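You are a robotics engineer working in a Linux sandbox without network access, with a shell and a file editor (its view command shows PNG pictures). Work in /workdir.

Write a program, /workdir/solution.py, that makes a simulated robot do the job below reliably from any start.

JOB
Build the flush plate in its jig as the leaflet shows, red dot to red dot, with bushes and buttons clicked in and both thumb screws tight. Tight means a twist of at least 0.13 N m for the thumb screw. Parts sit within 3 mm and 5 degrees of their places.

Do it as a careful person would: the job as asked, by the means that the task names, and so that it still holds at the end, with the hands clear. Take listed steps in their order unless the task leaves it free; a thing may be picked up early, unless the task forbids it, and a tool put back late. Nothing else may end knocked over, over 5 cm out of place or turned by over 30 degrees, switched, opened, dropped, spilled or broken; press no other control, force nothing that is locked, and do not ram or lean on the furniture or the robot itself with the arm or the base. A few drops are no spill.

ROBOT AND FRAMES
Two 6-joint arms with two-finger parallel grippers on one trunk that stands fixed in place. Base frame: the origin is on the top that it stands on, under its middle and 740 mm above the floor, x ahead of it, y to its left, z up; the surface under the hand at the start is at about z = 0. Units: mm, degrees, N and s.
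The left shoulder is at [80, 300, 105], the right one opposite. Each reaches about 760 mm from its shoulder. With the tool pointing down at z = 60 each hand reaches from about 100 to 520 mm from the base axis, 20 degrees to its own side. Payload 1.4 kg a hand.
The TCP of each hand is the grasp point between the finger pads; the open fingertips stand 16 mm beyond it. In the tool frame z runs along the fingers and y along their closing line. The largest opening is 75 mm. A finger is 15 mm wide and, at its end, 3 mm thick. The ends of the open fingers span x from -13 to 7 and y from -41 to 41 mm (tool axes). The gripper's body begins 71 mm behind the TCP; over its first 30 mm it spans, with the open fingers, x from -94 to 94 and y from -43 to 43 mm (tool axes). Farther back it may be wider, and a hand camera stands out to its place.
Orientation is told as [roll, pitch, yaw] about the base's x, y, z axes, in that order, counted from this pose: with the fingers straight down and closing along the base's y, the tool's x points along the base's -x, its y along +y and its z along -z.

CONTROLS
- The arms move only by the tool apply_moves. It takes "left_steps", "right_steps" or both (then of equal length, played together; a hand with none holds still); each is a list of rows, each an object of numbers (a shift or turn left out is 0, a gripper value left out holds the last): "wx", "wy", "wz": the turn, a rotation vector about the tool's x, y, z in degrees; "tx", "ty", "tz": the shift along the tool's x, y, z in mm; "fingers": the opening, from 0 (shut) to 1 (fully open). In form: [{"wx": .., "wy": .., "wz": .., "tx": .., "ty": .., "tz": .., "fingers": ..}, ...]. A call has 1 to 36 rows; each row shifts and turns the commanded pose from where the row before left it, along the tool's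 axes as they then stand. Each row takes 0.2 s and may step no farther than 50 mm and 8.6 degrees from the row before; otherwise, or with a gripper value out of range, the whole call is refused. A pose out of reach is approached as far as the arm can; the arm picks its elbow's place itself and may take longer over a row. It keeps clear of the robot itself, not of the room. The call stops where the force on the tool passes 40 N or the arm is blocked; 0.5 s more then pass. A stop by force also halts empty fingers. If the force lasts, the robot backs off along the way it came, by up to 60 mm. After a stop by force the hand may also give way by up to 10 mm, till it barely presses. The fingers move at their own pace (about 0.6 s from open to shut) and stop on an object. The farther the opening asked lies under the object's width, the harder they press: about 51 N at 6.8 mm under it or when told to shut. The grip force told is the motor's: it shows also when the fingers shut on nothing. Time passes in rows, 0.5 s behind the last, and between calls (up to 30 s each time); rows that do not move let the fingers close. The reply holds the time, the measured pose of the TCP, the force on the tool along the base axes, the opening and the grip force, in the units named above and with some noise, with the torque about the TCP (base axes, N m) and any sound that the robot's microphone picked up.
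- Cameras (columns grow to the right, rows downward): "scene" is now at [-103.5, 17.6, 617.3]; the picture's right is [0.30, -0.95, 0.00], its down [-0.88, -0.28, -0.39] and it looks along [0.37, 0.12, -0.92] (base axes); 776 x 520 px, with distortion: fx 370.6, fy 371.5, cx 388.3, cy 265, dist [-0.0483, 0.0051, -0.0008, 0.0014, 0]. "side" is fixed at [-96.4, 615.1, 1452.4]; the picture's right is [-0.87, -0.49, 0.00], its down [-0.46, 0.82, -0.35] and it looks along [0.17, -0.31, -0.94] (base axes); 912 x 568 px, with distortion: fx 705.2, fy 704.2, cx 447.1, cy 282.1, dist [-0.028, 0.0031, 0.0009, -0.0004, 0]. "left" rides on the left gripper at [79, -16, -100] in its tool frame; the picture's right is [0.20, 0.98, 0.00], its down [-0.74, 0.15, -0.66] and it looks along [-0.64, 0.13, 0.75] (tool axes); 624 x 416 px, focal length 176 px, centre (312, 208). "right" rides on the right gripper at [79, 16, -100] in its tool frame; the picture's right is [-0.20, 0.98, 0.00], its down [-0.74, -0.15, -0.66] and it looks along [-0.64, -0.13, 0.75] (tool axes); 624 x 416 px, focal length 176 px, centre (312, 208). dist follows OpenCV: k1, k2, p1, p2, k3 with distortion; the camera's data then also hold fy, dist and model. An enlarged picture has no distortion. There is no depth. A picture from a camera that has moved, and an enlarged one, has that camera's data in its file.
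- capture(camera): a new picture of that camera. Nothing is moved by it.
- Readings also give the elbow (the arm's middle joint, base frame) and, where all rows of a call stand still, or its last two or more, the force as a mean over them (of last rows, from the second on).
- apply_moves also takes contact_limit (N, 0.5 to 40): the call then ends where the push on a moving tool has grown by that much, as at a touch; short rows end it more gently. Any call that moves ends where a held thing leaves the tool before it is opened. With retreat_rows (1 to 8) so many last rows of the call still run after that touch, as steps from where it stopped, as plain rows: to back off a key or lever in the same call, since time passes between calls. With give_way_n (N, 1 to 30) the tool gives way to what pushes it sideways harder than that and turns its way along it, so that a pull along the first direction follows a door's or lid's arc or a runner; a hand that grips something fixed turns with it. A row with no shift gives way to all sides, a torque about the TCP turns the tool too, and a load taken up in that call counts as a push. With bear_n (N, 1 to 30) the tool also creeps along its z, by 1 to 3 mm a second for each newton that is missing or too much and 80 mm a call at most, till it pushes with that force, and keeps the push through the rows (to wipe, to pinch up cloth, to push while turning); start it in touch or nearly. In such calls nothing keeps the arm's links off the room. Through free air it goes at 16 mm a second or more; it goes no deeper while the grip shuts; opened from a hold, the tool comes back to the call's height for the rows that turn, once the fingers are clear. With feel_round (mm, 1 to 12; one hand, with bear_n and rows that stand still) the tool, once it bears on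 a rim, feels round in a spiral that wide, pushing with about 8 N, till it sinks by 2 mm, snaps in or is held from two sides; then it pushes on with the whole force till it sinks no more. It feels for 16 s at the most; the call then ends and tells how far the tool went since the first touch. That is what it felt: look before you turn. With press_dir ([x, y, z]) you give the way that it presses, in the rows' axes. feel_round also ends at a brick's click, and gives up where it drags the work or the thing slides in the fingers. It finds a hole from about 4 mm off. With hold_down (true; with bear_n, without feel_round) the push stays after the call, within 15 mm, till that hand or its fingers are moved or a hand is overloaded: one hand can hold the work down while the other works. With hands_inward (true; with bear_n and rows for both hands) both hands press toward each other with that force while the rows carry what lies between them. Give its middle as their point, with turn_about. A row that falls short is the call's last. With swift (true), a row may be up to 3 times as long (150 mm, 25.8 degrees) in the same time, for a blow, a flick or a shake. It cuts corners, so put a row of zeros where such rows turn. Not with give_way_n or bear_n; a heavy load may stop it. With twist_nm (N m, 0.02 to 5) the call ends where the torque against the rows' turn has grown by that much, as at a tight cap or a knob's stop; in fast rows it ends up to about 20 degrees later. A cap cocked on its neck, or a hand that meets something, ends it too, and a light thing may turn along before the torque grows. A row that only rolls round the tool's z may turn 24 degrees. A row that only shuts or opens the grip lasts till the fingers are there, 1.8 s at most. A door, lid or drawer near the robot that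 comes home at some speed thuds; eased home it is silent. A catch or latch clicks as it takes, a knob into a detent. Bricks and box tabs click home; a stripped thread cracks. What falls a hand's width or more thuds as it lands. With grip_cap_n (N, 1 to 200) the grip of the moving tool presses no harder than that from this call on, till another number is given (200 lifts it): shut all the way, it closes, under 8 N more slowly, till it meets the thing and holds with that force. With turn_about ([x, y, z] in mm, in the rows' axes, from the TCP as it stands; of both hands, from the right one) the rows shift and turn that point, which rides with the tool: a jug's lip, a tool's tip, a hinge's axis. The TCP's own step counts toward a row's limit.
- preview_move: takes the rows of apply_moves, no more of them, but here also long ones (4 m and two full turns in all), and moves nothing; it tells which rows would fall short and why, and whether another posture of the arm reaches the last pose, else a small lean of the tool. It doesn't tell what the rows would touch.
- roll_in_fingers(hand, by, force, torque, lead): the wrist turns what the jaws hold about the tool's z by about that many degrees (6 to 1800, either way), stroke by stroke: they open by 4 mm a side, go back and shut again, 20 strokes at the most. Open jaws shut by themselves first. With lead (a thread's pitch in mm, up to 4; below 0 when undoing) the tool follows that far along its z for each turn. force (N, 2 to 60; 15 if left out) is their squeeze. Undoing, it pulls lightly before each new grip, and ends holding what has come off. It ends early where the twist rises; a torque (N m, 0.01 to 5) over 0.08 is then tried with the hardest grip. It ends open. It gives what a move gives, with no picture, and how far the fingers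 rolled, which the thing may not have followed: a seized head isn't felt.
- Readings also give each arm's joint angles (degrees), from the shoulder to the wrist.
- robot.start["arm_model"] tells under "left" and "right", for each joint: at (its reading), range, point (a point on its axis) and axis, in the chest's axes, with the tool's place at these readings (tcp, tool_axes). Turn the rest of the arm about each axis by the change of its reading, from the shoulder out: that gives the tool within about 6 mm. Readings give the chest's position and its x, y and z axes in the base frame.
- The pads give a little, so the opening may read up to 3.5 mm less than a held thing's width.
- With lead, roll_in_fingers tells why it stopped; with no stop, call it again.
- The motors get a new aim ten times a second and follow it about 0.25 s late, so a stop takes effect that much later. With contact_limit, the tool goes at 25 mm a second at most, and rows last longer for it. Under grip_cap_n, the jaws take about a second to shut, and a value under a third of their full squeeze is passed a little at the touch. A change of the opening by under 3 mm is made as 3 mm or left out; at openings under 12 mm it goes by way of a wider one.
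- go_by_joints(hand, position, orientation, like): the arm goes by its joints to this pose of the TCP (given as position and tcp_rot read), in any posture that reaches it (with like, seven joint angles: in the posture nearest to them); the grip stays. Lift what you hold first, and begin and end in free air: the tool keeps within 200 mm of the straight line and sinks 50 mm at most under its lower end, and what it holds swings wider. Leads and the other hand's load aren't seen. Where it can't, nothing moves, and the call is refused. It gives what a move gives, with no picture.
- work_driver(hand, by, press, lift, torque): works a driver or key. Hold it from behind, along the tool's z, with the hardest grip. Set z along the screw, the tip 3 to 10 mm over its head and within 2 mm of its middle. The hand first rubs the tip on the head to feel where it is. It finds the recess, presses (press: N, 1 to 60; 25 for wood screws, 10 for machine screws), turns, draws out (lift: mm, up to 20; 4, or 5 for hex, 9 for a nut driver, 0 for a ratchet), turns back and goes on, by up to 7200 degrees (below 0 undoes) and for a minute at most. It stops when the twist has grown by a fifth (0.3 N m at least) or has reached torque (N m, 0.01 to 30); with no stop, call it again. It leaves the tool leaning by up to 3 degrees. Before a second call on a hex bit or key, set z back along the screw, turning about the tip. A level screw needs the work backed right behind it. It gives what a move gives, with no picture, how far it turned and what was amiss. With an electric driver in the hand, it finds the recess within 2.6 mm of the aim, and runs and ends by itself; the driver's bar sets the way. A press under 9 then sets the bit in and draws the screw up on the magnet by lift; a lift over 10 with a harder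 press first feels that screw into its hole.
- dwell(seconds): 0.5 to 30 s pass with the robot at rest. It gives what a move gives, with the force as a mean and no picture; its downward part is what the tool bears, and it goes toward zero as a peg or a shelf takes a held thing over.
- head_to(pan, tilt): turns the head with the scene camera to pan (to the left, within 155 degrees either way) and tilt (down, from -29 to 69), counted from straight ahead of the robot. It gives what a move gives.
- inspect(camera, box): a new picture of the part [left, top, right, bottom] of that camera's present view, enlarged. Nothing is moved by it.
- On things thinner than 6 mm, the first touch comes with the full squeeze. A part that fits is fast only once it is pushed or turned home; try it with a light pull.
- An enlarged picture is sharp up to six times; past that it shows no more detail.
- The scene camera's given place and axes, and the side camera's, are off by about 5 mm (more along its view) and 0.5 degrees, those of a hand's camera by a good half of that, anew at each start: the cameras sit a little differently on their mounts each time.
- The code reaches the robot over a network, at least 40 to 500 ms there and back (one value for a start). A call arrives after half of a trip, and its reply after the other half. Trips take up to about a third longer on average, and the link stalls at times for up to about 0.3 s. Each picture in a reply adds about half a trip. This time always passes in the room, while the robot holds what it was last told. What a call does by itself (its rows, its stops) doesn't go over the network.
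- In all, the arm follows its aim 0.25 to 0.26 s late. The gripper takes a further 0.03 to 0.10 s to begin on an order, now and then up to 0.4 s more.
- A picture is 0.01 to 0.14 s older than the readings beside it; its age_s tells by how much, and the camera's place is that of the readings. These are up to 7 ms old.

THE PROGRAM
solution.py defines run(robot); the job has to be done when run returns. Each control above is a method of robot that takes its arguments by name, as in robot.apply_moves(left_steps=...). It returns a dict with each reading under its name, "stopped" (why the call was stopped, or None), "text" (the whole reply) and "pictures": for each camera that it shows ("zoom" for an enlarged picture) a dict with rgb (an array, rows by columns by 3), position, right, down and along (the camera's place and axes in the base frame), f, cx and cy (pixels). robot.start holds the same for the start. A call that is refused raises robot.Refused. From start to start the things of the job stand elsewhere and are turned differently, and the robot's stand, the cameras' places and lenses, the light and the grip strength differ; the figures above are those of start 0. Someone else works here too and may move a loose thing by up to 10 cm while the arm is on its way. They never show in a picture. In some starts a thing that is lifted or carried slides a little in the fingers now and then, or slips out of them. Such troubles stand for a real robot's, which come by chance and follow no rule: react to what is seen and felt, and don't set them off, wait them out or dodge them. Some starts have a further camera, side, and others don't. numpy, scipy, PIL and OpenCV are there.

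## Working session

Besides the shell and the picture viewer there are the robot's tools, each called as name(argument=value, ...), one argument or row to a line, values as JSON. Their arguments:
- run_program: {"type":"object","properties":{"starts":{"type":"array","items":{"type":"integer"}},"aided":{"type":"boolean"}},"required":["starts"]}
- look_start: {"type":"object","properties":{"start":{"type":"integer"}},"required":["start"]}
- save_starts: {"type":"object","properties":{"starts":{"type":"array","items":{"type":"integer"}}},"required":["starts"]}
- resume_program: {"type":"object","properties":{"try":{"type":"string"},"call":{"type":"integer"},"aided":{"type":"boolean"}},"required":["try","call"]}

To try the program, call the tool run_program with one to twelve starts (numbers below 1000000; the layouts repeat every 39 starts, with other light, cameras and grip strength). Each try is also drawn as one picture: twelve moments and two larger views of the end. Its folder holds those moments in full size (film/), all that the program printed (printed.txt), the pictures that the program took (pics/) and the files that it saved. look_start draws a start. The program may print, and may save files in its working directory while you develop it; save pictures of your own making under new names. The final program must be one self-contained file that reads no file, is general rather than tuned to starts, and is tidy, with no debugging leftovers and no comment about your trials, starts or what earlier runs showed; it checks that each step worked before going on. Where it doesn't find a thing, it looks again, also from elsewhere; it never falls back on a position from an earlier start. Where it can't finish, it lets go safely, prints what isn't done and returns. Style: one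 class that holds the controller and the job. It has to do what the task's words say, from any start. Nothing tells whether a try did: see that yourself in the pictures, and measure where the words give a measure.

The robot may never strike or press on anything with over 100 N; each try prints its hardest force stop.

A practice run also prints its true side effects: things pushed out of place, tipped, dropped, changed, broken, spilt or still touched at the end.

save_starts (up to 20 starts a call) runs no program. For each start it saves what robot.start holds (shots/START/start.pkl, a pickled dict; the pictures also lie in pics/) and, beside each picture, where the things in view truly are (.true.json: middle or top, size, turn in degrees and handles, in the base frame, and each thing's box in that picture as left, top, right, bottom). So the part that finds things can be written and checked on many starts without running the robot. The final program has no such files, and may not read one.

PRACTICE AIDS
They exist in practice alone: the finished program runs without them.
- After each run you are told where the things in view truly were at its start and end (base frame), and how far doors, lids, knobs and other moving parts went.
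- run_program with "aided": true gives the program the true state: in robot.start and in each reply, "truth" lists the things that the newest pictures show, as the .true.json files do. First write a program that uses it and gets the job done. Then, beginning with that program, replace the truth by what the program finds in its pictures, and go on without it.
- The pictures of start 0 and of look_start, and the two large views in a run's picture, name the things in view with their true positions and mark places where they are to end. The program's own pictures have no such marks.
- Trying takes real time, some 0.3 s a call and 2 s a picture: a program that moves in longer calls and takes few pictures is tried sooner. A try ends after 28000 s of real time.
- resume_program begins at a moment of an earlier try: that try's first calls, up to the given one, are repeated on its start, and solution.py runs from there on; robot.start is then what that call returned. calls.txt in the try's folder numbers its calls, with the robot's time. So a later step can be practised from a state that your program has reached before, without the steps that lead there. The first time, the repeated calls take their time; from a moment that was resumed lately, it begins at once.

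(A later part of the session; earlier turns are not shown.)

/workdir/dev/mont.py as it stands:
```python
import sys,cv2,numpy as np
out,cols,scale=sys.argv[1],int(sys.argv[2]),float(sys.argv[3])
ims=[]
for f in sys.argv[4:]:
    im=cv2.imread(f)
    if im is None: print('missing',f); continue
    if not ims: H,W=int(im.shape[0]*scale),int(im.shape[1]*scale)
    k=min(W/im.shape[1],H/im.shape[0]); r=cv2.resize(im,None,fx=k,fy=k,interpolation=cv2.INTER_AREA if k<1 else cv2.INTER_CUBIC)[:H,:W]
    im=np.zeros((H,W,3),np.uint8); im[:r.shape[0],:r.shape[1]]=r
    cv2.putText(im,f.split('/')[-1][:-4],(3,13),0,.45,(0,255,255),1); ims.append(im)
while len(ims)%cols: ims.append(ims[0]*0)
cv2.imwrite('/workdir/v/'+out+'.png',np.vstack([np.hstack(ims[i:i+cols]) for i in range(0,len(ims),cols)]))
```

```bash
cd /workdir; cat src/c_parts*; cat src/d_vision*
```

```text
# The parts. In the frame's axes x runs from the large compartment, by the red dot, to the small one.

JIG_TOP, RACK_TOP, FLOOR, PLATE_TOP = 18.0, 30.0, 4.0, 14.0
PEGS = list(product((-14, 40), (-18, 18)))
RACK_PEGS = [(x, 24) for x in (-100, -60, -20, 20)]


def jig_model():
    solids = [box(-160, 160, -80, 80, 0, JIG_TOP)]
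    stop = [(out, JIG_TOP + up) for out, up in ((0, 0), (0, 7), (4, 11), (12, 11), (12, 0))]
    for a, b in product((-1, 1), repeat=2):
        solids.append(np.array([(100 * a + d, b * (50.6 + out), z) for d in (-12, 12) for out, z in stop]))
        solids.append(np.array([(a * (130.6 + out), 30 * b + d, z) for d in (-9, 9) for out, z in stop]))
    return model_of(solids, [(62, 0, JIG_TOP, 9), (-62, 0, JIG_TOP, 9), (-60, -66, JIG_TOP, 5.4)])


def rack_model():
    holes = [(-100 + 40 * n, -24, RACK_TOP, 6.6 if n < 2 else 3.7) for n in range(6)]
    pegs = [lathe([(4.3, RACK_TOP), (4.3, RACK_TOP + 11), (2.2, RACK_TOP + 15)], x, y, 12) for x, y in RACK_PEGS]
    model = model_of([box(-125, 125, -48, 48, 0, RACK_TOP)] + pegs, holes, 3)
    model.edges = model.edges[model.edges[:, Z] <= RACK_TOP]
    return model


def frame_model():
    solids = [box(-130, 130, -50, 50, 0, FLOOR), box(13.5, 20.5, -46, 46, 0, 22)]
    solids += [lathe([(4.3, 0), (4.3, 15), (2.2, 19)], x, y, 16) for x, y in PEGS]
    rings = [(-60, -34, FLOOR, 5)]
    for a in (-1, 1):
        solids += [box(-130, 130, 46 * a, 50 * a, 0, 22), box(126 * a, 130 * a, -46, 46, 0, 22),
                   box(94.6 * a, 98.6 * a, -26, 26, 0, 22), lathe([(8, 0), (8, 22)], 114 * a)]
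        rings += [(62 * a, 0, FLOOR, 6.5), (114 * a, 0, 22, 3.2)]
        for b in (-1, 1):
            solids.append(box(78 * a, 92 * a, 7 * b, 12 * b, 0, 25))
            prong = ((3, 25), (3, 30), (5.7, 33), (7, 33), (7, 25))
            solids += [np.array([(85 * a + c * out, b * y, z) for y in (7, 12) for out, z in prong]) for c in (-1, 1)]
    return model_of(solids, rings, 3)


def plate_model():
    solids = [box(-135, -98, -30, 30, 6, 14), box(12, 22, -30, 30, 6, 14), box(98, 135, -30, 30, 6, 14)]
    for a in (-1, 1):
        solids += [box(-135, 135, 30 * a, 51 * a, 6, 14), box(-135, 135, 51 * a, 55 * a, 0, 14),
                   box(131 * a, 135 * a, -51, 51, 0, 14)]
    return model_of(solids, [(114, 0, 14, 3.7), (-114, 0, 14, 3.7)])


def grasps_of(points, headings, width, tilts, depths, cost=0.0):
    """Tool poses in a part's frame that pinch it at a point, so far above the finger tips.

    The tool closes level, across the heading, and tilts about its closing line.
    """
    grasps = []
    for point, heading, tilt, depth, side in product(points, headings, tilts, depths, (0.5, 3.0)):
        T = shift(*point) @ about(Z, heading) @ DOWN @ about(Y, tilt) @ shift(-side, 0, depth - FINGER_TIP)
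        grasps.append(SimpleNamespace(T=T, width=width, cost=cost + 0.2 * (max(depths) - depth) + 0.1 * side))
    return grasps


def pierces(points, model):
    return any(((points @ hull[:, :3].T + hull[:, 3]).max(1) < 0).any() for hull in model.hulls)


def set_down(model, T):
    """The pose T, shifted so that the model stands on the origin."""
    return shift(*-carry(T, [model.middle])[0, :2], -carry(T, model.corners)[:, Z].min()) @ T


def kind_of(model, colour, rests, grasps=(), spins=1, entry=0, early=0, squeeze=30, support=0.45, merit=0.66,
            hangs=False, leans=(), dot=None, mirror=None):
    """A kind of part.

    rests: the ways it can lie on a level surface; spins: its symmetry about z;
    entry: how far it goes straight down into its place; early: how far above
    its place it may be let go; squeeze: the grip in N; support: the share of
    its edges that a picture of it shows at least; merit: how well a picture
    has to fit it to be recognised; hangs: whether it can hang by its head in a
    hole or on an edge; leans: the tilts at which it may lean on an edge; dot: where its
    red dot is; mirror: its top face, if that mirrors the table when it lies.
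    """
    grasps = [g for g in grasps if not pierces(carry(g.T @ shift(z=1.5), finger_points(g.width + 1.5)), model)]
    rests, leans = [set_down(model, T) for T in rests], [set_down(model, about(Y, tilt)) for tilt in leans]
    return SimpleNamespace(model=model, colour=colour, rests=rests, spins=about(Z, np.arange(0, 360, 360 / spins)),
                           grasps=np.array([g.T for g in grasps]), widths=np.array([g.width for g in grasps]),
                           costs=np.array([g.cost for g in grasps]), entry=entry, early=early, squeeze=squeeze,
                           support=support, merit=merit, hangs=hangs, leans=leans, dot=dot, mirror=mirror,
                           bulky=model.radius > 100)


def all_kinds():
    up, over, lying = np.eye(4), about(Y, 180), about(Y, 90)
    some, any_tilt = np.arange(-45, 46, 7.5), np.arange(-180, 180, 7.5)
    across, along = (0, 180), (90, 270)
    bush = model_of([lathe([(8.96, 0.05), (8.96, 9.93)]), lathe([(4.6, -8), (6, -5), (6, 0)])], [(0, 0, 8.5, 3.5)], 1.5)
    bush.hulls[0] = planes_of(lathe([(9, 0), (9, 8.5)]))
    rod = model_of([lathe([(6.92, 0.1), (6.92, 8.85)]), lathe([(1.4, -26), (3, -23), (3, 0)], sides=16)], step=1.5)
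    screw = model_of([lathe([(11.1, 0), (11.1, 10.4), (10.7, 11.3), (9.9, 12)]),
                      lathe([(1.4, -18), (3, -16), (3, 0)], sides=16)], step=1.5)
    spring = model_of([lathe([(5.8, 0), (6.3, 1.2), (6.3, 29.4)])], [(0, 0, 29.6, 5)], 1.5)
    pins = carry(about(X, 90), lathe([(2.3, -12), (2.3, 12)], sides=16))
    rocker = model_of([box(-33.1, 4.7, -5.9, 5.9, -4.42, 4.4), pins], step=1.5)
    kinds = {
        "jig": kind_of(jig_model(), "wood", [up], dot=(-60, -66, JIG_TOP)),
        "rack": kind_of(rack_model(), "wood", [up]),
        "frame": kind_of(frame_model(), "grey", [up],
                         grasps_of([(17, 0, 16)], along, 7, some, (7,))
                         + grasps_of([(-3, -48, 16), (-3, 48, 16)], across, 4, some, (6,), 3),
                         entry=12, squeeze=60, dot=(-60, -34, FLOOR)),
        "plate": kind_of(plate_model(), "grey", [up],
                         grasps_of([(17, 0, 10)], along, 10, some, (5,))
                         + grasps_of(product((-35, 0, 17), (-42.5, 42.5), (9,)), across, 25, some, (5,), 3),
                         entry=14, squeeze=60),
        "bush": kind_of(bush, "grey", [up, over, lying, about(Y, 64)],
                        grasps_of([(0, 0, 7.5)], (0,), 18, any_tilt, (3, 4)),
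                        spins=24, entry=8, squeeze=60, hangs=True),
        "rocker": kind_of(rocker, "orange", [up],
                          grasps_of([(-21, 0, 2.5), (-26, 0, 2.5)], across, 12, some, (2, 3.5, 5))
                          + grasps_of([(-14.2, 0, 2.5)], along, 38, some, (2, 3.5, 5), 2), entry=8, merit=0.55),
        "spring": kind_of(spring, "grey", [up, lying], grasps_of([(0, 0, 26)], (0,), 14, any_tilt, (3.5, 5)),
                          spins=24, entry=15, early=5, squeeze=20, support=0.35),
        "screw": kind_of(screw, "grey", [lying, over],
                         grasps_of([(0, 0, 6)], (0,), 22, any_tilt, (3.5, 5.5))
                         + grasps_of([(0, 0, -9), (0, 0, -12)], (0,), 6, any_tilt, (3.5,), 1.5),
                         spins=24, entry=12, early=4, support=0.35, merit=0.53, hangs=True, leans=(35, 55),
                         mirror=lathe([(10, 12)])),
    }
    for colour in ("blue", "green"):
        kinds[colour + " rod"] = kind_of(
            rod, colour, [about(Y, 80), over],
            grasps_of([(0, 0, 4.5)], (0,), 14, any_tilt, (2.5, 3.5, 5))
            + grasps_of([(0, 0, -9)], (0,), 6, any_tilt, (2, 3.5), 1.5),
            spins=24, entry=26, early=12, merit=0.55, hangs=True, leans=(35, 55))
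    for size, half in (("large", 54.1), ("small", 37.1)):
        kinds[size + " button"] = kind_of(
            model_of([box(-half, half, -29.1, 29.1, 0.2, 15.7)], step=3), "grey", [up],
            grasps_of([(0, 0, 13)], (0,), 59, some, (3, 4.5)),
            spins=2, entry=11.5, early=2, squeeze=40, support=0.56)
    return kinds


def rests_of(rests, kind, step=10):
    """These poses of a part at the origin, turned in steps of so many degrees."""
    poses = []
    for rest in rests:
        period = 360 / len(kind.spins) if abs(rest[Z, Z]) > 0.9 else 360
        poses += list(about(Z, np.arange(0, period if period > 90 else 1, step)) @ rest)
    return poses


def resting(kind, sideways=50.0, turn=30.0):
    """The doubt of a part's pose on a level surface."""
    tilt = np.degrees(0.4 / kind.model.radius)
    return sideways, sideways, 0.3, tilt, tilt, turn


def first_doubt(kind, T):
    """The doubt of a part that has just been found at T, where it may be leaning on something."""
    return (50, 50, 1.5, 10, 10, 30) if 0.4 < T[Z, Z] < 0.95 else resting(kind)


KINDS = all_kinds()
# Kinds that look alike from afar are told apart together, the big ones first.
BIG = (("jig", "rack"), ("frame", "plate", "large button", "small button"))
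SMALL = (("rocker",), ("blue rod",), ("green rod",), ("bush", "screw", "spring"))
# The leaflet's stages: in each, the parts, what they go into, and their places there.
LEAFLET = ([("frame", "jig", shift(z=JIG_TOP))],
           [("bush", "frame", shift(x, 0, FLOOR)) for x in (-62, 62)],
           [("blue rod", "frame", shift(-62, 0, FLOOR + 10)), ("green rod", "frame", shift(62, 0, FLOOR + 10))],
           [("rocker", "frame", about(Z, turn) @ shift(85, 0, 27.5)) for turn in (180, 0)],
           [("spring", "frame", shift(x, y, FLOOR)) for x, y in PEGS],
           [("plate", "frame", shift(z=16))],
           [("screw", "plate", shift(x, 0, PLATE_TOP + 6)) for x in (-114, 114)],
           [("large button", "plate", shift(-43, 0, 7)), ("small button", "plate", shift(60, 0, 7))])
# The parts that click home: the height of their top, and how far apart the fingers press on it.
CLICKS = {"bush": (10, 8), "large button": (16, 30), "small button": (16, 30)}

# The maps of the room, seen from above.
CELL = 5
ROOM_X, ROOM_Y = np.arange(-500, 1100, CELL), np.arange(-1300, 1300, CELL)
CORNER = np.array([ROOM_X[0], ROOM_Y[0]])


def read_map(grid, points, cell=1):
    """The values of a map of the room under the points."""
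    at = np.rint(np.nan_to_num(points[..., :2] - CORNER) / cell).astype(int)
    return grid[np.clip(at[..., Y], 0, grid.shape[0] - 1), np.clip(at[..., X], 0, grid.shape[1] - 1)]


def disc(diameter):
    return cv2.getStructuringElement(cv2.MORPH_ELLIPSE, (diameter // CELL | 1,) * 2)


SLACK = (0.3, 0.3, 0.35, 0.5, 0.5, 0.5)
PICTURE_NOISE = (0.12, 0.12, 0.12, 0.05, 0.05, 0.05)
IN_HAND = (0.7, 0.3, 0.7, 1.2, 1.5, 1.2)
SLIDE = (0.3, 0.3, 0.3, 0.5, 0.5, 0.5)
SLIP = (3, 0.3, 3, 1, 8, 1)
NUDGE = (2, 2, 0, 0, 0, 0.7)
PLAY = (0.4, 0.4, 0, 0, 0, 0.15)
DEPTH_DOUBT = 0.015
# The costs of laying a part down on the way, and of doing so where that is not known to help.
DETOUR, DEAD_END = 2.5, 15
LEAFLET_LEAN = 0.42
TWIST = 0.16
HOVER = 55
PECKS = ((0, 0), (2, 0), (-2, 0), (0, 1.5), (0, -1.5), (4, 0), (-4, 0), (2.5, 2), (-2.5, -2), (2.5, -2), (-2.5, 2))
PARKING = (62, 5)
# Pushing with the edges of both fingers or with the back of one: the opening, the tool's rolls,
# the share of the thing's height that the finger tips keep over the floor, and a cost.
PUSHERS = ((8, (0, 180), 0, 0), (0, (90, 270), 0, 0.5), (0, (90, 270), 0.6, 1.5))
FOLDED = np.array([0, -35, 120, 70, 0, 0], float)


# Pictures

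# Typical logarithms of red over green and of blue over green.
COLOURS = dict(table=(-0.3, -0.13), grey=(-0.01, -0.03), wood=(0.17, -0.38), orange=(0.68, -0.78),
               red=(1.1, 0.0), blue=(-0.55, 0.45), green=(-0.72, -0.52))


def chroma_of(rgb):
    level = np.log(cv2.GaussianBlur(rgb.astype(np.float32), (0, 0), 0.8) + 8)
    return level[..., ::2] - level[..., 1:2]


def colour_cast(rgb):
    """How a camera tints its pictures, judged by the table."""
    off = (chroma_of(rgb) - COLOURS["table"]).reshape(-1, 2)
    cast = np.zeros(2)
    for _ in range(3):
        near = off[norm(off - cast, axis=1) < 0.13]
        cast = np.median(near, axis=0) if len(near) > 2000 else cast
    return cast


def view_of(picture, camera, cast):
    """A picture with its lens, its given pose, its tones for edges and its colour classes."""
    u, _, vt = np.linalg.svd(np.c_[picture["right"], picture["down"], picture["along"]])
    rgb = picture["rgb"]
    mix = np.array([(0.3, 0.45, 0.25), (1.2, -1.2, 0), (0.5, 0.5, -1)], np.float32)
    hues = (np.array(list(COLOURS.values())) + cast).astype(np.float32)
    return SimpleNamespace(
        camera=camera, given=pose(picture["position"], u @ vt), size=np.array(rgb.shape[1::-1]),
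        focus=np.array([picture["f"], picture.get("fy", picture["f"])]),
        centre=np.array([picture["cx"], picture["cy"]]) - 0.5, radial=picture.get("dist", (0, 0))[:2],
        tone=cv2.GaussianBlur(rgb.astype(np.float32), (0, 0), 0.6) @ mix.T,
        classes=(chroma_of(rgb) @ hues.T - (hues * hues).sum(1) / 2).argmax(2))


def coloured(view, colour):
    return view.classes == list(COLOURS).index(colour)


def project(view, points):
    """Pixel coordinates of points in the base frame."""
    local = (points - view.eye[:3, 3]) @ view.eye[:3, :3]
    ray = np.clip(local[..., :2] / np.maximum(local[..., 2:], 1e-3), -20, 20)
    square = np.minimum((ray * ray).sum(-1, keepdims=True), 4)
    return view.centre + view.focus * ray * (1 + view.radial[0] * square + view.radial[1] * square ** 2)


def sample(image, pixels):
    pixels = pixels.astype(np.float32)
    return cv2.remap(np.asarray(image, np.float32), pixels[..., 0], pixels[..., 1], cv2.INTER_LINEAR)


def fill(image, points, value, margin=0):
    """Paints the convex hull of points (in pixels), widened by the margin."""
    outline = cv2.convexHull(np.round(points * 16).astype(np.int32))
    cv2.fillConvexPoly(image, outline, value, cv2.LINE_8, 4)
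    if margin:
        cv2.polylines(image, [outline], True, value, round(2 * margin), cv2.LINE_8, 4)


def paint(mask, view, solid, margin):
    """Marks the pixels that show a solid, of which a part may lie behind the camera."""
    depth = (solid - view.eye[:3, 3]) @ view.eye[:3, Z] - 15
    front, behind = solid[depth > 0], solid[depth <= 0]
    share = depth[depth > 0, None] / (depth[depth > 0, None] - depth[depth <= 0])
    cut = front[:, None] + share[..., None] * (behind - front[:, None])
    if len(front):
        fill(mask, project(view, np.vstack([front, *cut])), 1, margin)


def level_grid(xs, ys, z):
    return np.stack(np.broadcast_arrays(xs[None], ys[:, None], z), -1).astype(float)


def visible_edges(view, model, T, blockers):
    edges = model.edges
    eye = (inv(T) @ view.eye)[:3, 3]
    one, other = (((eye - edges[:, :3]) * edges[:, n:n + 3]).sum(1) > 0 for n in (6, 9))
    pixels = project(view, carry(T, edges[:, :3]))
    inside = ((pixels > 5) & (pixels < view.size - 6)).all(1)
    edges = edges[((one != other) | (one & (edges[:, 12] > 0))) & inside]
    edges = edges[~hidden(edges[:, :3], eye, model.hulls)]
    return edges[~hidden(carry(T, edges[:, :3]), view.eye[:3, 3], blockers)]


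def edge_slopes(view, edges, T):
    """Each edge's pixel, its normal there, and how far a twist of the model moves it."""
    points = carry(T, edges[:, :3])
    pixels = project(view, points)
    along = project(view, points + 0.1 * edges[:, 3:6] @ T[:3, :3].T) - pixels
    across = along[:, ::-1] * (1, -1) / (norm(along, axis=1)[:, None] + 1e-9)
    slope = 100 * ((project(view, points + 0.01 * T[:3, :3].T[:, None]) - pixels) * across).sum(2).T
    return pixels, across, np.c_[slope, np.radians(np.cross(edges[:, :3], slope))]


def edge_peaks(view, pixels, across, span):
    """The strength (0 to 1) and exact offset of the picture's edges along each normal."""
    line = pixels[:, None] + np.arange(-span - 2, span + 3)[:, None] * across[:, None]
    line = np.clip(line, 1.5, view.size - 2.5)
    strips = [sample(view.tone, line + n * across[:, None, ::-1] * (1, -1)) for n in (-1.5, 0, 1.5)]
    tone = sum(strips) / 3
    aslant = norm(strips[2] - strips[0], axis=2)[:, 1:-1] / 3
    step = np.maximum(norm(tone[:, 2:] - tone[:, :-2], axis=2) / 2 - 0.7 * aslant, 0)
    before, here, after = step[:, :-2], step[:, 1:-1], step[:, 2:]
    peak = (here > before) & (here >= after)
    offset = np.where(peak, (before - after) / np.minimum(2 * (before + after) - 4 * here, -1e-9), 0)
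    contrast = (here / (tone[:, 2:-2, 0] + 12)) ** 2
    return peak * contrast / (contrast + 0.025 ** 2), np.arange(-span, span + 1) + offset


def search_edges(view, edges, T, basis, reach):
    """Tries random twists, ever finer, for the one that puts most edges on the picture's."""
    random = np.random.default_rng(0)
    edges = edges[random.permutation(len(edges))[:400]]
    pixels, across, slopes = edge_slopes(view, edges, T)
    slopes = slopes @ basis.T
    bounds = np.eye(6) + (basis / reach) @ (basis / reach).T
    scatter = cholesky(inv(bounds))
    spread = np.sqrt(((slopes @ scatter) ** 2).sum(1).mean())
    span, blur = int(np.clip(3.5 * spread, 6, 110)), max(1.0, spread / 4)
    strength = edge_peaks(view, pixels, across, span)[0]
    weight = edges[:, 13] / edges[:, 13].sum()
    tries = np.vstack([np.zeros(6), random.normal(size=(1500, 6)) @ scatter.T])
    while True:
        soft = np.minimum(gaussian_filter1d(strength, blur, mode="constant") * blur * 2.5, 1)
        at = np.clip(np.rint(tries @ slopes.T).astype(int) + span, 0, 2 * span)
        score = soft[np.arange(len(edges)), at] @ weight - 0.004 * (tries @ bounds * tries).sum(1)
        best = tries[np.argsort(-score)[:12]]
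        if blur <= 1:
            return best[0]
        scatter = cholesky(inv(slopes.T @ slopes * 6 / len(slopes) / blur ** 2 + 4 * bounds))
        tries = np.vstack([best, np.repeat(best, 50, 0) + random.normal(size=(600, 6)) @ scatter.T])
        blur = max(1.0, blur * 0.75)


def fit_edges(view, model, start, doubt, blockers, reach):
    """Fits a model to a picture, from a pose whose twist has the covariance doubt.

    The twist found (x) and its covariance are in units of the rows of basis;
    support is the share of the visible edges that the picture bears out.
    """
    basis = cholesky(doubt).T
    fit = SimpleNamespace(T=start, basis=basis, x=np.zeros(6), covariance=np.eye(6), support=0.0, seen=0.0)
    edges = visible_edges(view, model, start, blockers)
    if len(edges) < 12:
        return fit
    swivel = min(np.degrees(reach / model.radius), 12)
    x = search_edges(view, edges, start, basis, np.repeat([reach, swivel], 3))
    edges = visible_edges(view, model, start @ from_twist(x @ basis), blockers)
    if len(edges) < 12:
        return fit
    for width in (3.0, 2.0, 1.4, 1.0):
        pixels, across, slopes = edge_slopes(view, edges, start @ from_twist(x @ basis))
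        slopes = slopes @ basis.T
        strength, offsets = edge_peaks(view, pixels, across, 7)
        change = np.zeros(6)
        for _ in range(4):
            likely = strength * np.exp(-0.5 * ((offsets - (slopes @ change)[:, None]) / width) ** 2)
            miss = offsets[np.arange(len(edges)), likely.argmax(1)]
            weight = likely.max(1) * edges[:, 13]
            gain = slopes.T * weight * min(1, 60 / len(edges)) / (0.6 * width) ** 2
            information = gain @ slopes + np.eye(6)
            change = np.linalg.solve(information, gain @ miss - x)
        x = x + change
    fit.T, fit.x, fit.covariance = start @ from_twist(x @ basis), x, inv(information)
    fit.support = weight.sum() / edges[:, 13].sum()
    fit.seen = edges[:, 13].sum() / max(visible_edges(view, model, fit.T, ())[:, 13].sum(), 1)
    return fit


def match_outline(view, evidence, kind, rests, around):
    """Slides the model's outline over the evidence (+1 for, -1 against), seen from above.

    Each rest is a pose at the origin; the best few are given, shifted to where
    they fit, with their scores (1 at most).
    """
    model = kind.model
    cell = max(0.7, model.radius / 36)
    half, slide = int(1.7 * model.radius / cell) + 6, int((0.8 * model.radius + 8) / cell) + 1
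    steps = np.arange(-half - slide, half + slide + 1) * cell
    patch = sample(evidence, project(view, level_grid(around[0] + steps, around[1] + steps, around[2])))
    ray = view.eye[:3, 3] - around
    rim = cv2.getStructuringElement(cv2.MORPH_ELLIPSE, (9, 9))
    found = []

    def shadow(corners):
        return (corners[:, :2] - np.outer(corners[:, Z] - around[Z], ray[:2] / ray[Z])) / cell + half

    for rest in rests:
        inside = np.zeros((2 * half + 1,) * 2, np.uint8)
        for solid in model.solids:
            fill(inside, shadow(carry(rest, solid)), 1)
        outside = cv2.dilate(inside, rim) - inside
        if kind.mirror is not None and rest[Z, Z] < 0.5 and rest[:3, Z] @ ray > 0:
            fill(inside, shadow(carry(rest, kind.mirror)), 0)
        template = (inside / inside.sum() - outside / outside.sum()) / 2
        _, score, _, at = cv2.minMaxLoc(cv2.matchTemplate(patch, template.astype(np.float32), cv2.TM_CCORR))
        found.append((score, shift(*(around[:2] + (np.array(at) - slide) * cell)) @ rest))
    found.sort(key=lambda entry: -entry[0])
    attitudes = {round(T[Z, Z]): (score, T) for score, T in found[:2:-1]}
    return [(score, T) for score, T in found[:3] + list(attitudes.values()) if score > max(0.2, found[0][0] - 0.15)]
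```

```bash
cd /workdir; cat dev/head.txt; ls dev tmp/w | head -200; cat tmp/w/replay.py 2>/dev/null || cat dev/replay.py; cat tmp/w/r376.py tmp/w/r376b.py
```

```text
import os; os.environ['OPENBLAS_NUM_THREADS']='1'; os.environ['OMP_NUM_THREADS']='1'
import sys; sys.path.insert(0,'/workdir/dev')
from hooks import *
dev:
__pycache__
ba.py
build.py
ed.py
err1.py
err2.py
ex.py
head.txt
hooks.py
lay.py
lg.sh
lint.py
mont.py
off.py
off2.py
off3.py
p1.py
p2.py
p3.py
p4.py
p5.py
ref.py
replay.py
t1.py
t10.py
t11.py
t2.py
t3.py
t4.py
t5.py
t6.py
t7.py
t8.py
t9.py
truth.py
vis.py

tmp/w:
a.txt
b.txt
b1.py
b2.py
bm.py
bs.py
calstat.py
e0.png
e1.png
e2.png
e3.png
e336.png
e377.png
e4.png
e5.png
e6.png
e7.png
e8.py
e9.py
log.txt
m_246.png
m_252.png
m_259.png
m_261.png
main_src.py
o
o1.txt
o2.txt
own.py
own.txt
ph.py
r1.py
r15.png
r26.png
r3.png
r37.png
r376.py
r376b.py
rec.pkl
s1.py
s1a.txt
s1b.txt
s2.py
s3.py
s4.py
s5.py
s6.py
s7.py
sc.py
sc2.py
scr.py
scr2.py
t15.py
t15b.py
t16.py
t17.py
tw.py
tw2.py
v246.py
vp.py
import sys; sys.path.insert(0,'/workdir/dev')
from hooks import *
import glob
def records(run):
    F=open(f'/workdir/runs/{run}/rec.pkl','rb'); out=[]
    while True:
        try: e=pickle.load(F)
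        except Exception: return out
        if e[0]!='follow': out.append(e)
def pictures(run,first=0):
    """call number -> (reply, picture, camera)"""
    R=records(run); files=[f for f in sorted(glob.glob(f'/workdir/runs/{run}/pics/*.png'),key=lambda f:int(f.split('/')[-1].split('_')[0])) if '/000_' not in f]
    out={}; reply=None; k=0
    for n,(name,kw,r) in enumerate(R,first+1):
        if 'left_position' in r and name not in('capture','inspect'): reply=r
        if name in('capture','inspect'):
            p=list(r['pictures'].values())[0]
            for j in range(k,min(k+3,len(files))):
                js=json.load(open(files[j][:-4]+'.json'))
                if abs(js['f']-p['f'])<.2 and abs(js['cx']-p['cx'])<.2 and norm(np.array(js['position'])-p['position'])<.3:
                    out[n]=(reply,files[j],kw['camera'],p); k=j+1; break
    return out
def dumps(run): return {int(f.split('/c')[-1][:-4]):f for f in sorted(glob.glob(f'/workdir/runs/{run}/c[0-9]*.pkl'),key=lambda f:int(f.split('/c')[-1][:-4]))}
def view_at(b,P,n):
    reply,f,cam,p=P[n]; b.reply=reply; p=dict(p); p['rgb']=cv2.imread(f)[:,:,::-1].copy()
    v=M.view_of(p,cam,b.casts[cam]); v.n=n
    for h in HANDS: b.forget_slack(h)
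    v.eye=b.eye(v); return v
import sys; sys.path.insert(0,'/workdir/dev')
from replay import *
def load(run='050_start376',d='c451.pkl'):
    b=blank(25); restore(b,f'/workdir/runs/{run}/{d}'); return b
def setpic(b,f,hand='left'):
    p=load_pic(f); v=M.view_of(p,hand,b.casts[hand])
    T=v.given@inv(b.brackets[hand]); e=Rotation.from_matrix((T@inv(DOWN))[:3,:3]).as_euler('xyz',degrees=True)
    b.reply=dict(b.reply); b.reply[hand+'_position']=T[:3,3]; b.reply[hand+'_tcp_rot']=e; b.reply[hand+'_grip_width']=75.
    return p
class R:
    def __init__(s,b): s.b=b; s.q=[]
    def capture(s,camera): return dict(pictures={camera:s.q.pop(0)})
    def inspect(s,camera,box): return dict(pictures={'zoom':s.q.pop(0)})
D='/workdir/runs/049_start376/pics/'
def show(b): log('   offset',b.offset['left'],'slack',b.slack['left'],'mount',to_twist(b.mount['left']),'root',to_twist(inv(ROOT['left'])@b.root['left']),'sd',np.sqrt(np.diag(b.P)[b.blocks['offset','left']]))
if __name__=='__main__':
    b=load(); r=b.robot=R(b); CUR[0]=b
    N['calls']=494; r.q=[setpic(b,D+'494_zoom.png')]; b.sight_fingers('left'); show(b)
    for n in (495,497,499):
        N['calls']=n; r.q=[setpic(b,D+f'{n}_left.png')]; b.take_bearings('left',20); show(b)
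    N['calls']=501; r.q=[setpic(b,D+'501_left.png')]; b.take_bearings('left'); show(b)
    N['calls']=502; r.q=[setpic(b,D+'502_zoom.png')]; b.sight('left',b.plate,8); show(b)
    b2=load(d='crash.pkl'); log('later in 050'); show(b2)
from r376 import *
b=load(); r=b.robot=R(b); CUR[0]=b
_fe=M.fit_edges
def fe(*a):
    x=_fe(*a); N['last']=x; return x
M.fit_edges=fe
r.q=[setpic(b,D+'494_zoom.png')]; b.sight_fingers('left'); log('fingers',N['last'].support,N['last'].x@N['last'].basis)
for n in (501,514,526,497,495,499,538,550,562):
    N['calls']=n; r.q=[setpic(b,D+f'{n}_left.png')]; v=b.look('left')
    for t in (b.plate,b.jig,b.rack,b.frame):
        if norm(b.middle(t)-v.eye[:3,3])<600: b.observe(v,t,20)
show(b)
```

```bash
cd /workdir; cat dev/build.py; cat dev/ed.py; ls runs | tail -30; ls runs/049_start367 | head -20; cat runs/049_start367/printed.txt
```

```text
import glob
def source(): return ''.join(open(f).read() for f in sorted(glob.glob('/workdir/src/[a-z]_*.py')))
if __name__=='__main__': open('/workdir/dev/main.py','w').write(source())
import glob
def sub(old,new,count=1):
    hits=[f for f in sorted(glob.glob('/workdir/src/*.py')) if old in open(f).read()]
    assert len(hits)==1,(hits,old[:80])
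    s=open(hits[0]).read(); assert s.count(old)==count,(s.count(old),old[:80])
    open(hits[0],'w').write(s.replace(old,new))
046_start346
046_start347
046_start348
047_start348
048_start352
048_start353
048_start354
048_start355
048_start356
048_start358
048_start359
048_start361
048_start362
048_start363
048_start364
048_start387
049_start365
049_start366
049_start367
049_start368
049_start369
049_start371
049_start376
049_start377
049_start380
049_start383
049_start388
049_start389
050_start367
050_start376
calls.txt
film
film.png
pics
printed.txt
solution.py
Setback while trying to put in a rocker: something holds the left hand back
Setback while trying to put in a rocker: there is no place to lay the rocker down
Setback while trying to put in a rocker: there is no place to lay the rocker down
Setback while trying to put in a rocker: there is no place to lay the rocker down
Setback while trying to put in a rocker: there is no place to lay the rocker down
Setback while trying to put in a rocker: there is no place to lay the rocker down
Setback while trying to put in a rocker: there is no place to lay the rocker down
Setback while trying to put in a rocker: there is no place to lay the rocker down
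Setback while trying to put in a rocker: there is no place to lay the rocker down
Setback while trying to put in a rocker: there is no place to lay the rocker down
Setback while trying to put in a rocker: there is no place to lay the rocker down
Setback while trying to put in a rocker: there is no place to lay the rocker down
Setback while trying to put in a rocker: there is no place to lay the rocker down
Setback while trying to put in a rocker: there is no place to lay the rocker down
Setback while trying to put in a rocker: there is no place to lay the rocker down
Setback while trying to clear the hands: there is no place to lay the rocker down
Not done: put in a rocker, put in a rocker, put in a spring, put in a spring, put in a spring, put in a spring, look over the inner parts, put in a plate, put in a screw, put in a screw, tighten a screw, tighten a screw, look over the inner parts, put in a large button, put in a small button, click in a large button, click in a small button
```

```bash
cd /workdir; cat dev/hooks.py; cat tmp/w/calstat.py; tail -60 runs/049_start367/calls.txt | cut -c1-220; ls runs/049_start367/pics | tail -40
```

```text
import sys, os, pickle, time, traceback, functools, json
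sys.path.insert(0,'/workdir/dev')
import build, types
M=types.ModuleType('main'); sys.modules['main']=M
SRC=build.source().replace('                if merit > kind.merit','                NOTE(merit,name,score,T[2,2])\n                if merit > kind.merit'); M.NOTE=lambda *a:N['merits'].append(a); open('main_src.py','w').write(SRC); exec(compile(SRC,os.path.abspath('main_src.py'),'exec'),M.__dict__)
from main import *
STEPS=[s for g in LEAFLET for s in g]
cv2.setNumThreads(1)
np.set_printoptions(precision=1,suppress=True,linewidth=200)
LOG=open('log.txt','w'); REC=open('rec.pkl','wb'); N=dict(calls=0,pic=0); CUR=[None]
def log(*a):
    b=CUR[0]; print(f"[{N['calls']:4d} {b.reply['clock'] if b else 0:6.1f}]",*a,file=LOG,flush=True)
class Spy:
    def __init__(s,robot): s._r=robot; s.start=robot.start; s.Refused=robot.Refused
    def __getattr__(s,k):
        f=getattr(s._r,k)
        def g(**kw):
            if N['calls']>N.get('limit',1900): raise KeyError('too many calls')
            N['calls']+=1; r=f(**kw)
            if 'truth' in r: N['truth']=r['truth']
            pickle.dump((k,kw,{a:({c:{x:y for x,y in p.items() if x!='rgb'} for c,p in v.items()} if a=='pictures' else v) for a,v in r.items() if a not in('text','arm_model')}),REC); REC.flush()
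            if k=='preview_move':
                if 'every row' not in r['text']: log('  PREVIEW',r['text'][:120])
            elif k not in('capture','inspect','head_to'):
                h=kw.get('hand') or('left' if 'left_steps' in kw else 'right')
                extra={a:b for a,b in r.items() if a not in s.start and a not in('truth',) and 'joints allow' not in a and 'mean force' not in a}
                opts={a:b for a,b in kw.items() if not a.endswith('_steps') and a not in('hand','press_dir')}
                rows=kw.get(h+'_steps',[])
                log(' ',k[:5],h[0],len(rows),opts or '',f"f={rows[0]['fingers']*75:.0f}" if rows and 'fingers' in rows[0] else '','->',np.array(r[h+'_position']),'F',np.array(r[h+'_force']),'w',r[h+'_grip_width'],r[h+'_grip_force'],r['stopped'] or '',extra or '')
            return r
        return g
_view_of=M.view_of
def view_of2(pic,cam,cast):
    v=_view_of(pic,cam,cast); N['pic']+=1; v.n=N['calls']; v.im=pic['rgb'][:,:,::-1].copy(); return v
M.view_of=view_of2
def overlay(view,model,T,colour,blk=()):
    for u in project(view,carry(T,visible_edges(view,model,T,blk)[:,:3])): cv2.circle(view.im,tuple(np.round(u*16).astype(int)),14,colour,-1,cv2.LINE_AA,4)
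    os.makedirs('o',exist_ok=True); cv2.imwrite(f'o/{view.n:04d}.jpg',view.im,[1,92])
def short(T): 
    return f"{T[:3,3]} tilt {np.degrees(np.arccos(np.clip(T[2,2],-1,1))):.1f} yaw {np.degrees(np.arctan2(T[1,0],T[0,0])) if abs(T[2,2])>.7 else np.degrees(np.arctan2(T[1,2],T[0,2])):.1f}"
def wrap(name):
    def deco(post):
        f=getattr(Builder,name)
        @functools.wraps(f)
        def g(self,*a,**k): return post(f,self,*a,**k)
        setattr(Builder,name,g)
    return deco
@wrap('__init__')
def _(f,self,robot): CUR[0]=None; f(self,robot); CUR[0]=self
@wrap('match')
def _(f,self,view,thing,*a,**k):
    if not hasattr(thing,'hand'): thing.hand=None
    r=f(self,view,thing,*a,**k); N['fit']=r; N.setdefault('fits',[]).append(r); r.eye=view.eye.copy(); return r
@wrap('observe')
def _(f,self,view,thing,*a,**k):
    N['fits']=[]; r=f(self,view,thing,*a,**k); fit=N['fits'][0]
    if len(N['fits'])>1 and (N['fit'].support>fit.support+.08 or fit.x@fit.x>40): log('SLID',thing.name,f'{fit.support:.2f} chi {fit.x@fit.x:.0f} -> {N["fit"].support:.2f}'); fit=N['fit']
    view.eye=fit.eye
    overlay(view,thing.kind.model,fit.T,(255,255,0) if r else (0,0,255),self.blockers(view,thing,fit.T)); view.eye=self.eye(view)
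    log('see',view.camera[0],thing.name,'held' if thing.hand else '','OK' if r else 'NO',f'sup {fit.support:.2f} seen {fit.seen:.2f} chi {fit.x@fit.x:.1f} d',fit.x@fit.basis,short(self.where(thing)))
    return r
@wrap('recognise')
def _(f,self,view,hint,names):
    N['merits']=[]; r=f(self,view,hint,names); log('recognise',view.n,hint[:2],names[0],'->',r[0],short(r[1]) if r[0] else '',' '.join(f'{n}:{m:.2f}({a:.2f},{z:.0f})' for m,n,a,z in sorted(N['merits'])[::-1][:3])); os.makedirs('o',exist_ok=True); cv2.imwrite(f'o/{view.n:04d}.jpg',view.im,[1,92]); return r
@wrap('take')
def _(f,self,p):
    thing=p.thing; T=thing.T@p.grasp
    log('PLAN',thing.name,short(thing.T),p.hand,f'cost {p.cost:.1f} rise {p.rise:.0f} w {p.width} q',self.posture(p.hand,T).round(),'tilt',round(np.degrees(np.arccos(-T[2,2]))),'via '+short(p.stop[1]) if p.stop is not None else ''); return f(self,p)
@wrap('shove')
def _(f,self,p):
    thing=p.thing; log('SHOVE',thing.name,short(thing.T),p.hand,f'cost {p.cost:.1f} q',self.posture(p.hand,p.start).round(),'tilt',round(np.degrees(np.arccos(-p.start[2,2]))),p.start[:3,3],'->',p.end[:3,3]); f(self,p); log('SHOVED',short(thing.T) if thing.T is not None else None)
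def dump(b,name):
    d={k:v for k,v in b.__dict__.items() if k not in('robot','heights','reply','things','jig','rack','frame','plate','lenses','stages')}
    d['stages']=[[(st.thing.block if st.thing else None,st.fast) for st in g] for g in b.stages]
    d['things']=[{k:(v.block if k=='base' and v else v) for k,v in t.__dict__.items() if k!='kind'} for t in b.things]
    d['lenses']={c:SimpleNamespace(**{k:x for k,x in v.__dict__.items() if k not in('tone','classes','im')}) for c,v in b.lenses.items()}
    d['reply']={k:v for k,v in b.reply.items() if k not in('pictures','arm_model')}
    import gzip; pickle.dump(d,gzip.open(name,'wb',1))
def restore(b,name):
    import gzip; d=pickle.load(gzip.open(name))
    for t,e in zip(b.things,d.pop('things')):
        t.__dict__.update(e)
        if t.base is not None: t.base=b.things[t.base if isinstance(t.base,int) else t.base.block]
    for g,e in zip(b.stages,d.pop('stages',[])):
        for st,(k,f) in zip(g,e): st.thing,st.fast=None if k is None else b.things[k],f
    if 'root' not in d:
        P=d.pop('P'); blocks=d.pop('blocks'); b.root=dict(ROOT)
        for k,u in blocks.items():
            for l,v in blocks.items(): b.P[b.blocks[k],b.blocks[l]]=P[u,v]
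        for h in HANDS: r=b.blocks['root',h]; b.P[r]=0; b.P[:,r]=0; b.P[r,r]=np.eye(6)*1e-6
    b.__dict__.update(d)
def maps(b,name):
    b.map_heights(); h=b.heights[1][::5,::5]
    im=np.dstack([b.not_green*90+(b.room<1)*80,b.green*110+b.table*40,np.clip(h*5.,0,255)+(h>0)*60]).clip(0,255).astype(np.uint8)
    cv2.imwrite(name,im.transpose(1,0,2)[::-1,::-1])
def blank(start=0):
    st=pickle.load(open(f'/workdir/shots/{start}/start.pkl','rb'))
    return Builder(SimpleNamespace(start=st))
def load_pic(f):
    d=json.load(open(f[:-4]+'.json')); d['rgb']=cv2.imread(f)[:,:,::-1].copy(); return d
def resumed(robot,pkl):
    """Builder restored from a dump; the resumed robot.start supplies the readings."""
    st=pickle.load(open('/workdir/shots/0/start.pkl','rb'))
    spy=Spy(robot); real=spy.start; spy.start=st; b=Builder(spy); spy.start=real
    restore(b,'/workdir/runs/'+pkl)
    if 'left_position' in real: b.reply=real
    N['calls']=b.__dict__.get('ncalls',0)
    return b
_dump=dump
def dump(b,name): b.ncalls=N['calls']; _dump(b,name); log('DUMP',name)
def rel(b,thing,base,place):
    T=inv(base.T@place)@b.where(thing); return f"{T[:3,3]} tilt {np.degrees(np.arccos(min(1,T[2,2]))):.1f} yaw {np.degrees(np.arctan2(T[1,0],T[0,0])):.1f}"
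def guard(f):
    def run(robot):
        try: f(robot)
        except Exception as e: print(repr(e)[:100]); log('CRASH',traceback.format_exc()[-700:]); dump(CUR[0],'crash.pkl')
        print('cpu',round(time.process_time()),'calls',N['calls'])
    return run
@wrap('sink')
def _(f,self,hand,T,early):
    a=self.tool(hand)[:3,3]-T[:3,3]; r=f(self,hand,T,early); log('SINK',self.held(hand).name,r,'from',a,'to',self.tool(hand)[:3,3]-T[:3,3],'early',early); return r
@wrap('aim')
def _(f,self,hand,base,place):
    r=f(self,hand,base,place); t=self.held(hand)
    if 'truth' in N and base is not self.jig:
        L=N['truth'] if isinstance(N['truth'],list) else N['truth']['things']
        for u in L: N[u['name']]=np.array(u['centre'])
        u=min(L,key=lambda u:norm(u['centre']-self.middle(t))+100*(t.name.split()[-1] not in u['name']))
        e=self.middle(t)-self.middle(base)-(u['centre']-N['back frame' if base is self.frame else 'face plate'])
        ray=self.middle(t)-(self.tool(hand)@self.brackets[hand])[:3,3]; ray/=norm(ray)
        log('TRUTH',t.name,hand[0],'est-true',e,f'deep {e@ray:.1f} side {norm(e-ray*(e@ray)):.1f}','tilt',u['tilt'],short(self.where(t)).split('tilt')[1][:5])
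    return r
def note(task,trouble):
    log('SETBACK',task,':',trouble); N['setbacks']=N.get('setbacks',0)+1
    if N['setbacks']>N.get('most',14): raise KeyError('too many setbacks')
Builder.note=staticmethod(note)
def job(name):
    @wrap(name)
    def _(f,self,*a):
        log('STEP',name,a[0].name if a else ''); f(self,*a)
        log('DONE',name,*((a[0].name,a[0].fast,rel(self,a[0].thing,a[0].base,a[0].place)) if a else ('lost',[t.name for t in self.lost()])))
        dump(self,f"c{N['calls']}.pkl")
for name in('survey','fit','click','tighten','review'): job(name)
@wrap('sits')
def _(f,self,hand,step):
    r=f(self,hand,step)
    if not r: log('SITS',step.name,r,rel(self,step.thing,step.base,step.place))
    return r
def full(robot):
    b=Builder(Spy(robot)); b.work()
@wrap('follow')
def _(f,self,hand,waypoints,*a,**k):
    q0=self.joints(hand); l0=self.lead[hand].copy(); r=f(self,hand,waypoints,*a,**k)
    pickle.dump(('follow',dict(hand=hand,q0=q0,l0=l0,goal=waypoints[-1],q1=self.joints(hand),l1=self.lead[hand].copy(),n=N['calls'],prev=waypoints[-2] if len(waypoints)>1 else q0),{}),REC); return r
NAMES={'back frame':'frame','face plate':'plate','blue push rod':'blue rod','green push rod':'green rod','guide bush':'bush','thumb screw':'screw'}
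def survey_only(robot):
    b=Builder(Spy(robot)); b.survey(); dump(b,'survey.pkl'); print('lost',[t.name for t in b.lost()])
import glob,re,collections
rows=[]
for f in sorted(glob.glob('/workdir/runs/04[3458]_*/log.txt')+glob.glob('/workdir/runs/050_*/log.txt')):
    V={'l':collections.OrderedDict(),'r':collections.OrderedDict()}
    for l in open(f):
        m=re.match(r'\[ *(\d+).*\] see ([lr]) (jig|rack|frame) +(OK|NO) sup ([\d.]+) seen ([\d.]+) chi ([\d.]+)',l)
        if m: V[m[2]].setdefault(int(m[1]),{})[m[3]]=(float(m[5]),float(m[7]),m[4])
    for h in 'lr':
        v=list(V[h].values())[:3]
        if len(v)==3:
            best=[max(s for k,(s,c,o) in x.items()) for x in v]; chi=max(c for x in v for k,(s,c,o) in x.items() if o=='OK')
            rows.append((min(best),f.split('/')[3],h,best,chi))
rows.sort(); print(len(rows))
for r in rows[:22]: print(r)
import numpy as np; print(np.percentile([r[0] for r in rows],[10,25,50,90]), np.percentile([r[4] for r in rows],[50,75,90,97]))
267 352.8 s apply_moves
268 354.4 s apply_moves
269 354.6 s inspect
270 355.9 s apply_moves
271 356.9 s apply_moves
272 357.8 s apply_moves
273 358.1 s inspect
274 359.4 s apply_moves
275 360.3 s apply_moves
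276 361.3 s apply_moves
277 361.6 s inspect
278 362.9 s apply_moves
279 363.8 s apply_moves
280 365.4 s apply_moves
281 365.6 s inspect
282 366.9 s apply_moves
283 367.9 s apply_moves
284 369.6 s apply_moves
285 369.9 s inspect
286 371.2 s apply_moves
287 372.1 s apply_moves
288 373.9 s apply_moves
289 374.2 s inspect
290 375.4 s apply_moves
291 376.4 s apply_moves
292 378.2 s apply_moves
293 378.4 s inspect
294 379.7 s apply_moves
295 380.6 s apply_moves
296 382.4 s apply_moves
297 382.6 s inspect
298 383.9 s apply_moves
299 384.9 s apply_moves
300 387.0 s apply_moves
301 387.3 s inspect
302 388.5 s apply_moves
303 389.5 s apply_moves
304 390.5 s apply_moves
305 390.7 s inspect
306 392.0 s apply_moves
307 392.9 s apply_moves
308 393.9 s apply_moves
309 394.2 s inspect
310 395.4 s apply_moves
311 396.4 s apply_moves
312 397.3 s apply_moves
313 397.6 s inspect
314 398.8 s apply_moves
315 399.8 s apply_moves
316 400.8 s apply_moves
317 401.0 s inspect
318 402.3 s apply_moves
319 403.2 s apply_moves
320 404.2 s apply_moves
321 404.4 s inspect
322 405.7 s apply_moves
323 406.6 s apply_moves
324 407.6 s apply_moves
325 407.9 s inspect
326 412.9 s apply_moves
279_left.json
279_left.png
280_zoom.json
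280_zoom.png
282_zoom.json
282_zoom.png
288_zoom.json
288_zoom.png
297_zoom.json
297_zoom.png
303_zoom.json
303_zoom.png
307_zoom.json
307_zoom.png
311_zoom.json
311_zoom.png
315_zoom.json
315_zoom.png
319_zoom.json
319_zoom.png
324_zoom.json
324_zoom.png
328_zoom.json
328_zoom.png
332_zoom.json
332_zoom.png
336_zoom.json
336_zoom.png
340_zoom.json
340_zoom.png
345_zoom.json
345_zoom.png
349_zoom.json
349_zoom.png
353_zoom.json
353_zoom.png
357_zoom.json
357_zoom.png
361_zoom.json
361_zoom.png
```

```bash
cd /workdir; sed -n 205,268p runs/049_start367/calls.txt | tr '\n' ';'; echo; ls runs/049_start367/pics/*.png | tail -34 | tr '\n' ' '; P=runs/049_start367/pics; python3 dev/mont.py a367 3 0.8 $(ls $P/*.png | tail -26 | head -12)
```

```text
205 266.6 s apply_moves;206 266.8 s preview_move;207 268.4 s apply_moves;208 268.6 s inspect;209 269.7 s apply_moves;210 270.7 s apply_moves;211 272.6 s apply_moves;212 274.6 s apply_moves;213 276.1 s apply_moves;214 276.4 s inspect;215 281.4 s apply_moves;216 281.6 s capture;217 282.1 s inspect;218 283.9 s apply_moves;219 284.9 s apply_moves;220 285.1 s inspect;221 286.3 s apply_moves;222 287.3 s apply_moves;223 288.8 s apply_moves;224 290.4 s apply_moves;225 291.4 s apply_moves;226 292.3 s apply_moves;227 293.3 s apply_moves;228 294.9 s apply_moves;229 295.1 s capture;230 295.6 s inspect;231 300.1 s apply_moves;232 306.9 s apply_moves;233 307.2 s capture;234 307.7 s inspect;235 308.1 s inspect;236 310.6 s apply_moves;237 310.8 s preview_move;238 312.8 s apply_moves;239 313.1 s inspect;240 314.2 s apply_moves;241 315.4 s apply_moves;242 317.0 s apply_moves;243 318.9 s apply_moves;244 320.5 s apply_moves;245 320.8 s inspect;246 324.6 s apply_moves;247 324.8 s capture;248 325.3 s inspect;249 328.1 s apply_moves;250 328.3 s inspect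;251 330.1 s apply_moves;252 331.7 s apply_moves;253 336.0 s apply_moves;254 337.1 s apply_moves;255 337.3 s inspect;256 338.5 s apply_moves;257 339.5 s apply_moves;258 340.4 s apply_moves;259 341.4 s apply_moves;260 342.4 s apply_moves;261 343.9 s apply_moves;262 348.3 s apply_moves;263 349.3 s apply_moves;264 349.6 s inspect;265 350.9 s apply_moves;266 351.8 s apply_moves;267 352.8 s apply_moves;268 354.4 s apply_moves;
runs/049_start367/pics/232_right.png runs/049_start367/pics/233_zoom.png runs/049_start367/pics/237_zoom.png runs/049_start367/pics/243_zoom.png runs/049_start367/pics/246_right.png runs/049_start367/pics/247_zoom.png runs/049_start367/pics/250_zoom.png runs/049_start367/pics/259_right.png runs/049_start367/pics/260_zoom.png runs/049_start367/pics/264_left.png runs/049_start367/pics/265_zoom.png runs/049_start367/pics/266_zoom.png runs/049_start367/pics/270_zoom.png runs/049_start367/pics/277_zoom.png runs/049_start367/pics/279_left.png runs/049_start367/pics/280_zoom.png runs/049_start367/pics/282_zoom.png runs/049_start367/pics/288_zoom.png runs/049_start367/pics/297_zoom.png runs/049_start367/pics/303_zoom.png runs/049_start367/pics/307_zoom.png runs/049_start367/pics/311_zoom.png runs/049_start367/pics/315_zoom.png runs/049_start367/pics/319_zoom.png runs/049_start367/pics/324_zoom.png runs/049_start367/pics/328_zoom.png runs/049_start367/pics/332_zoom.png runs/049_start367/pics/336_zoom.png runs/049_start367/pics/340_zoom.png runs/049_start367/pics/345_zoom.png runs/049_start367/pics/349_zoom.png runs/049_start367/pics/353_zoom.png runs/049_start367/pics/357_zoom.png runs/049_start367/pics/361_zoom.png 
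```

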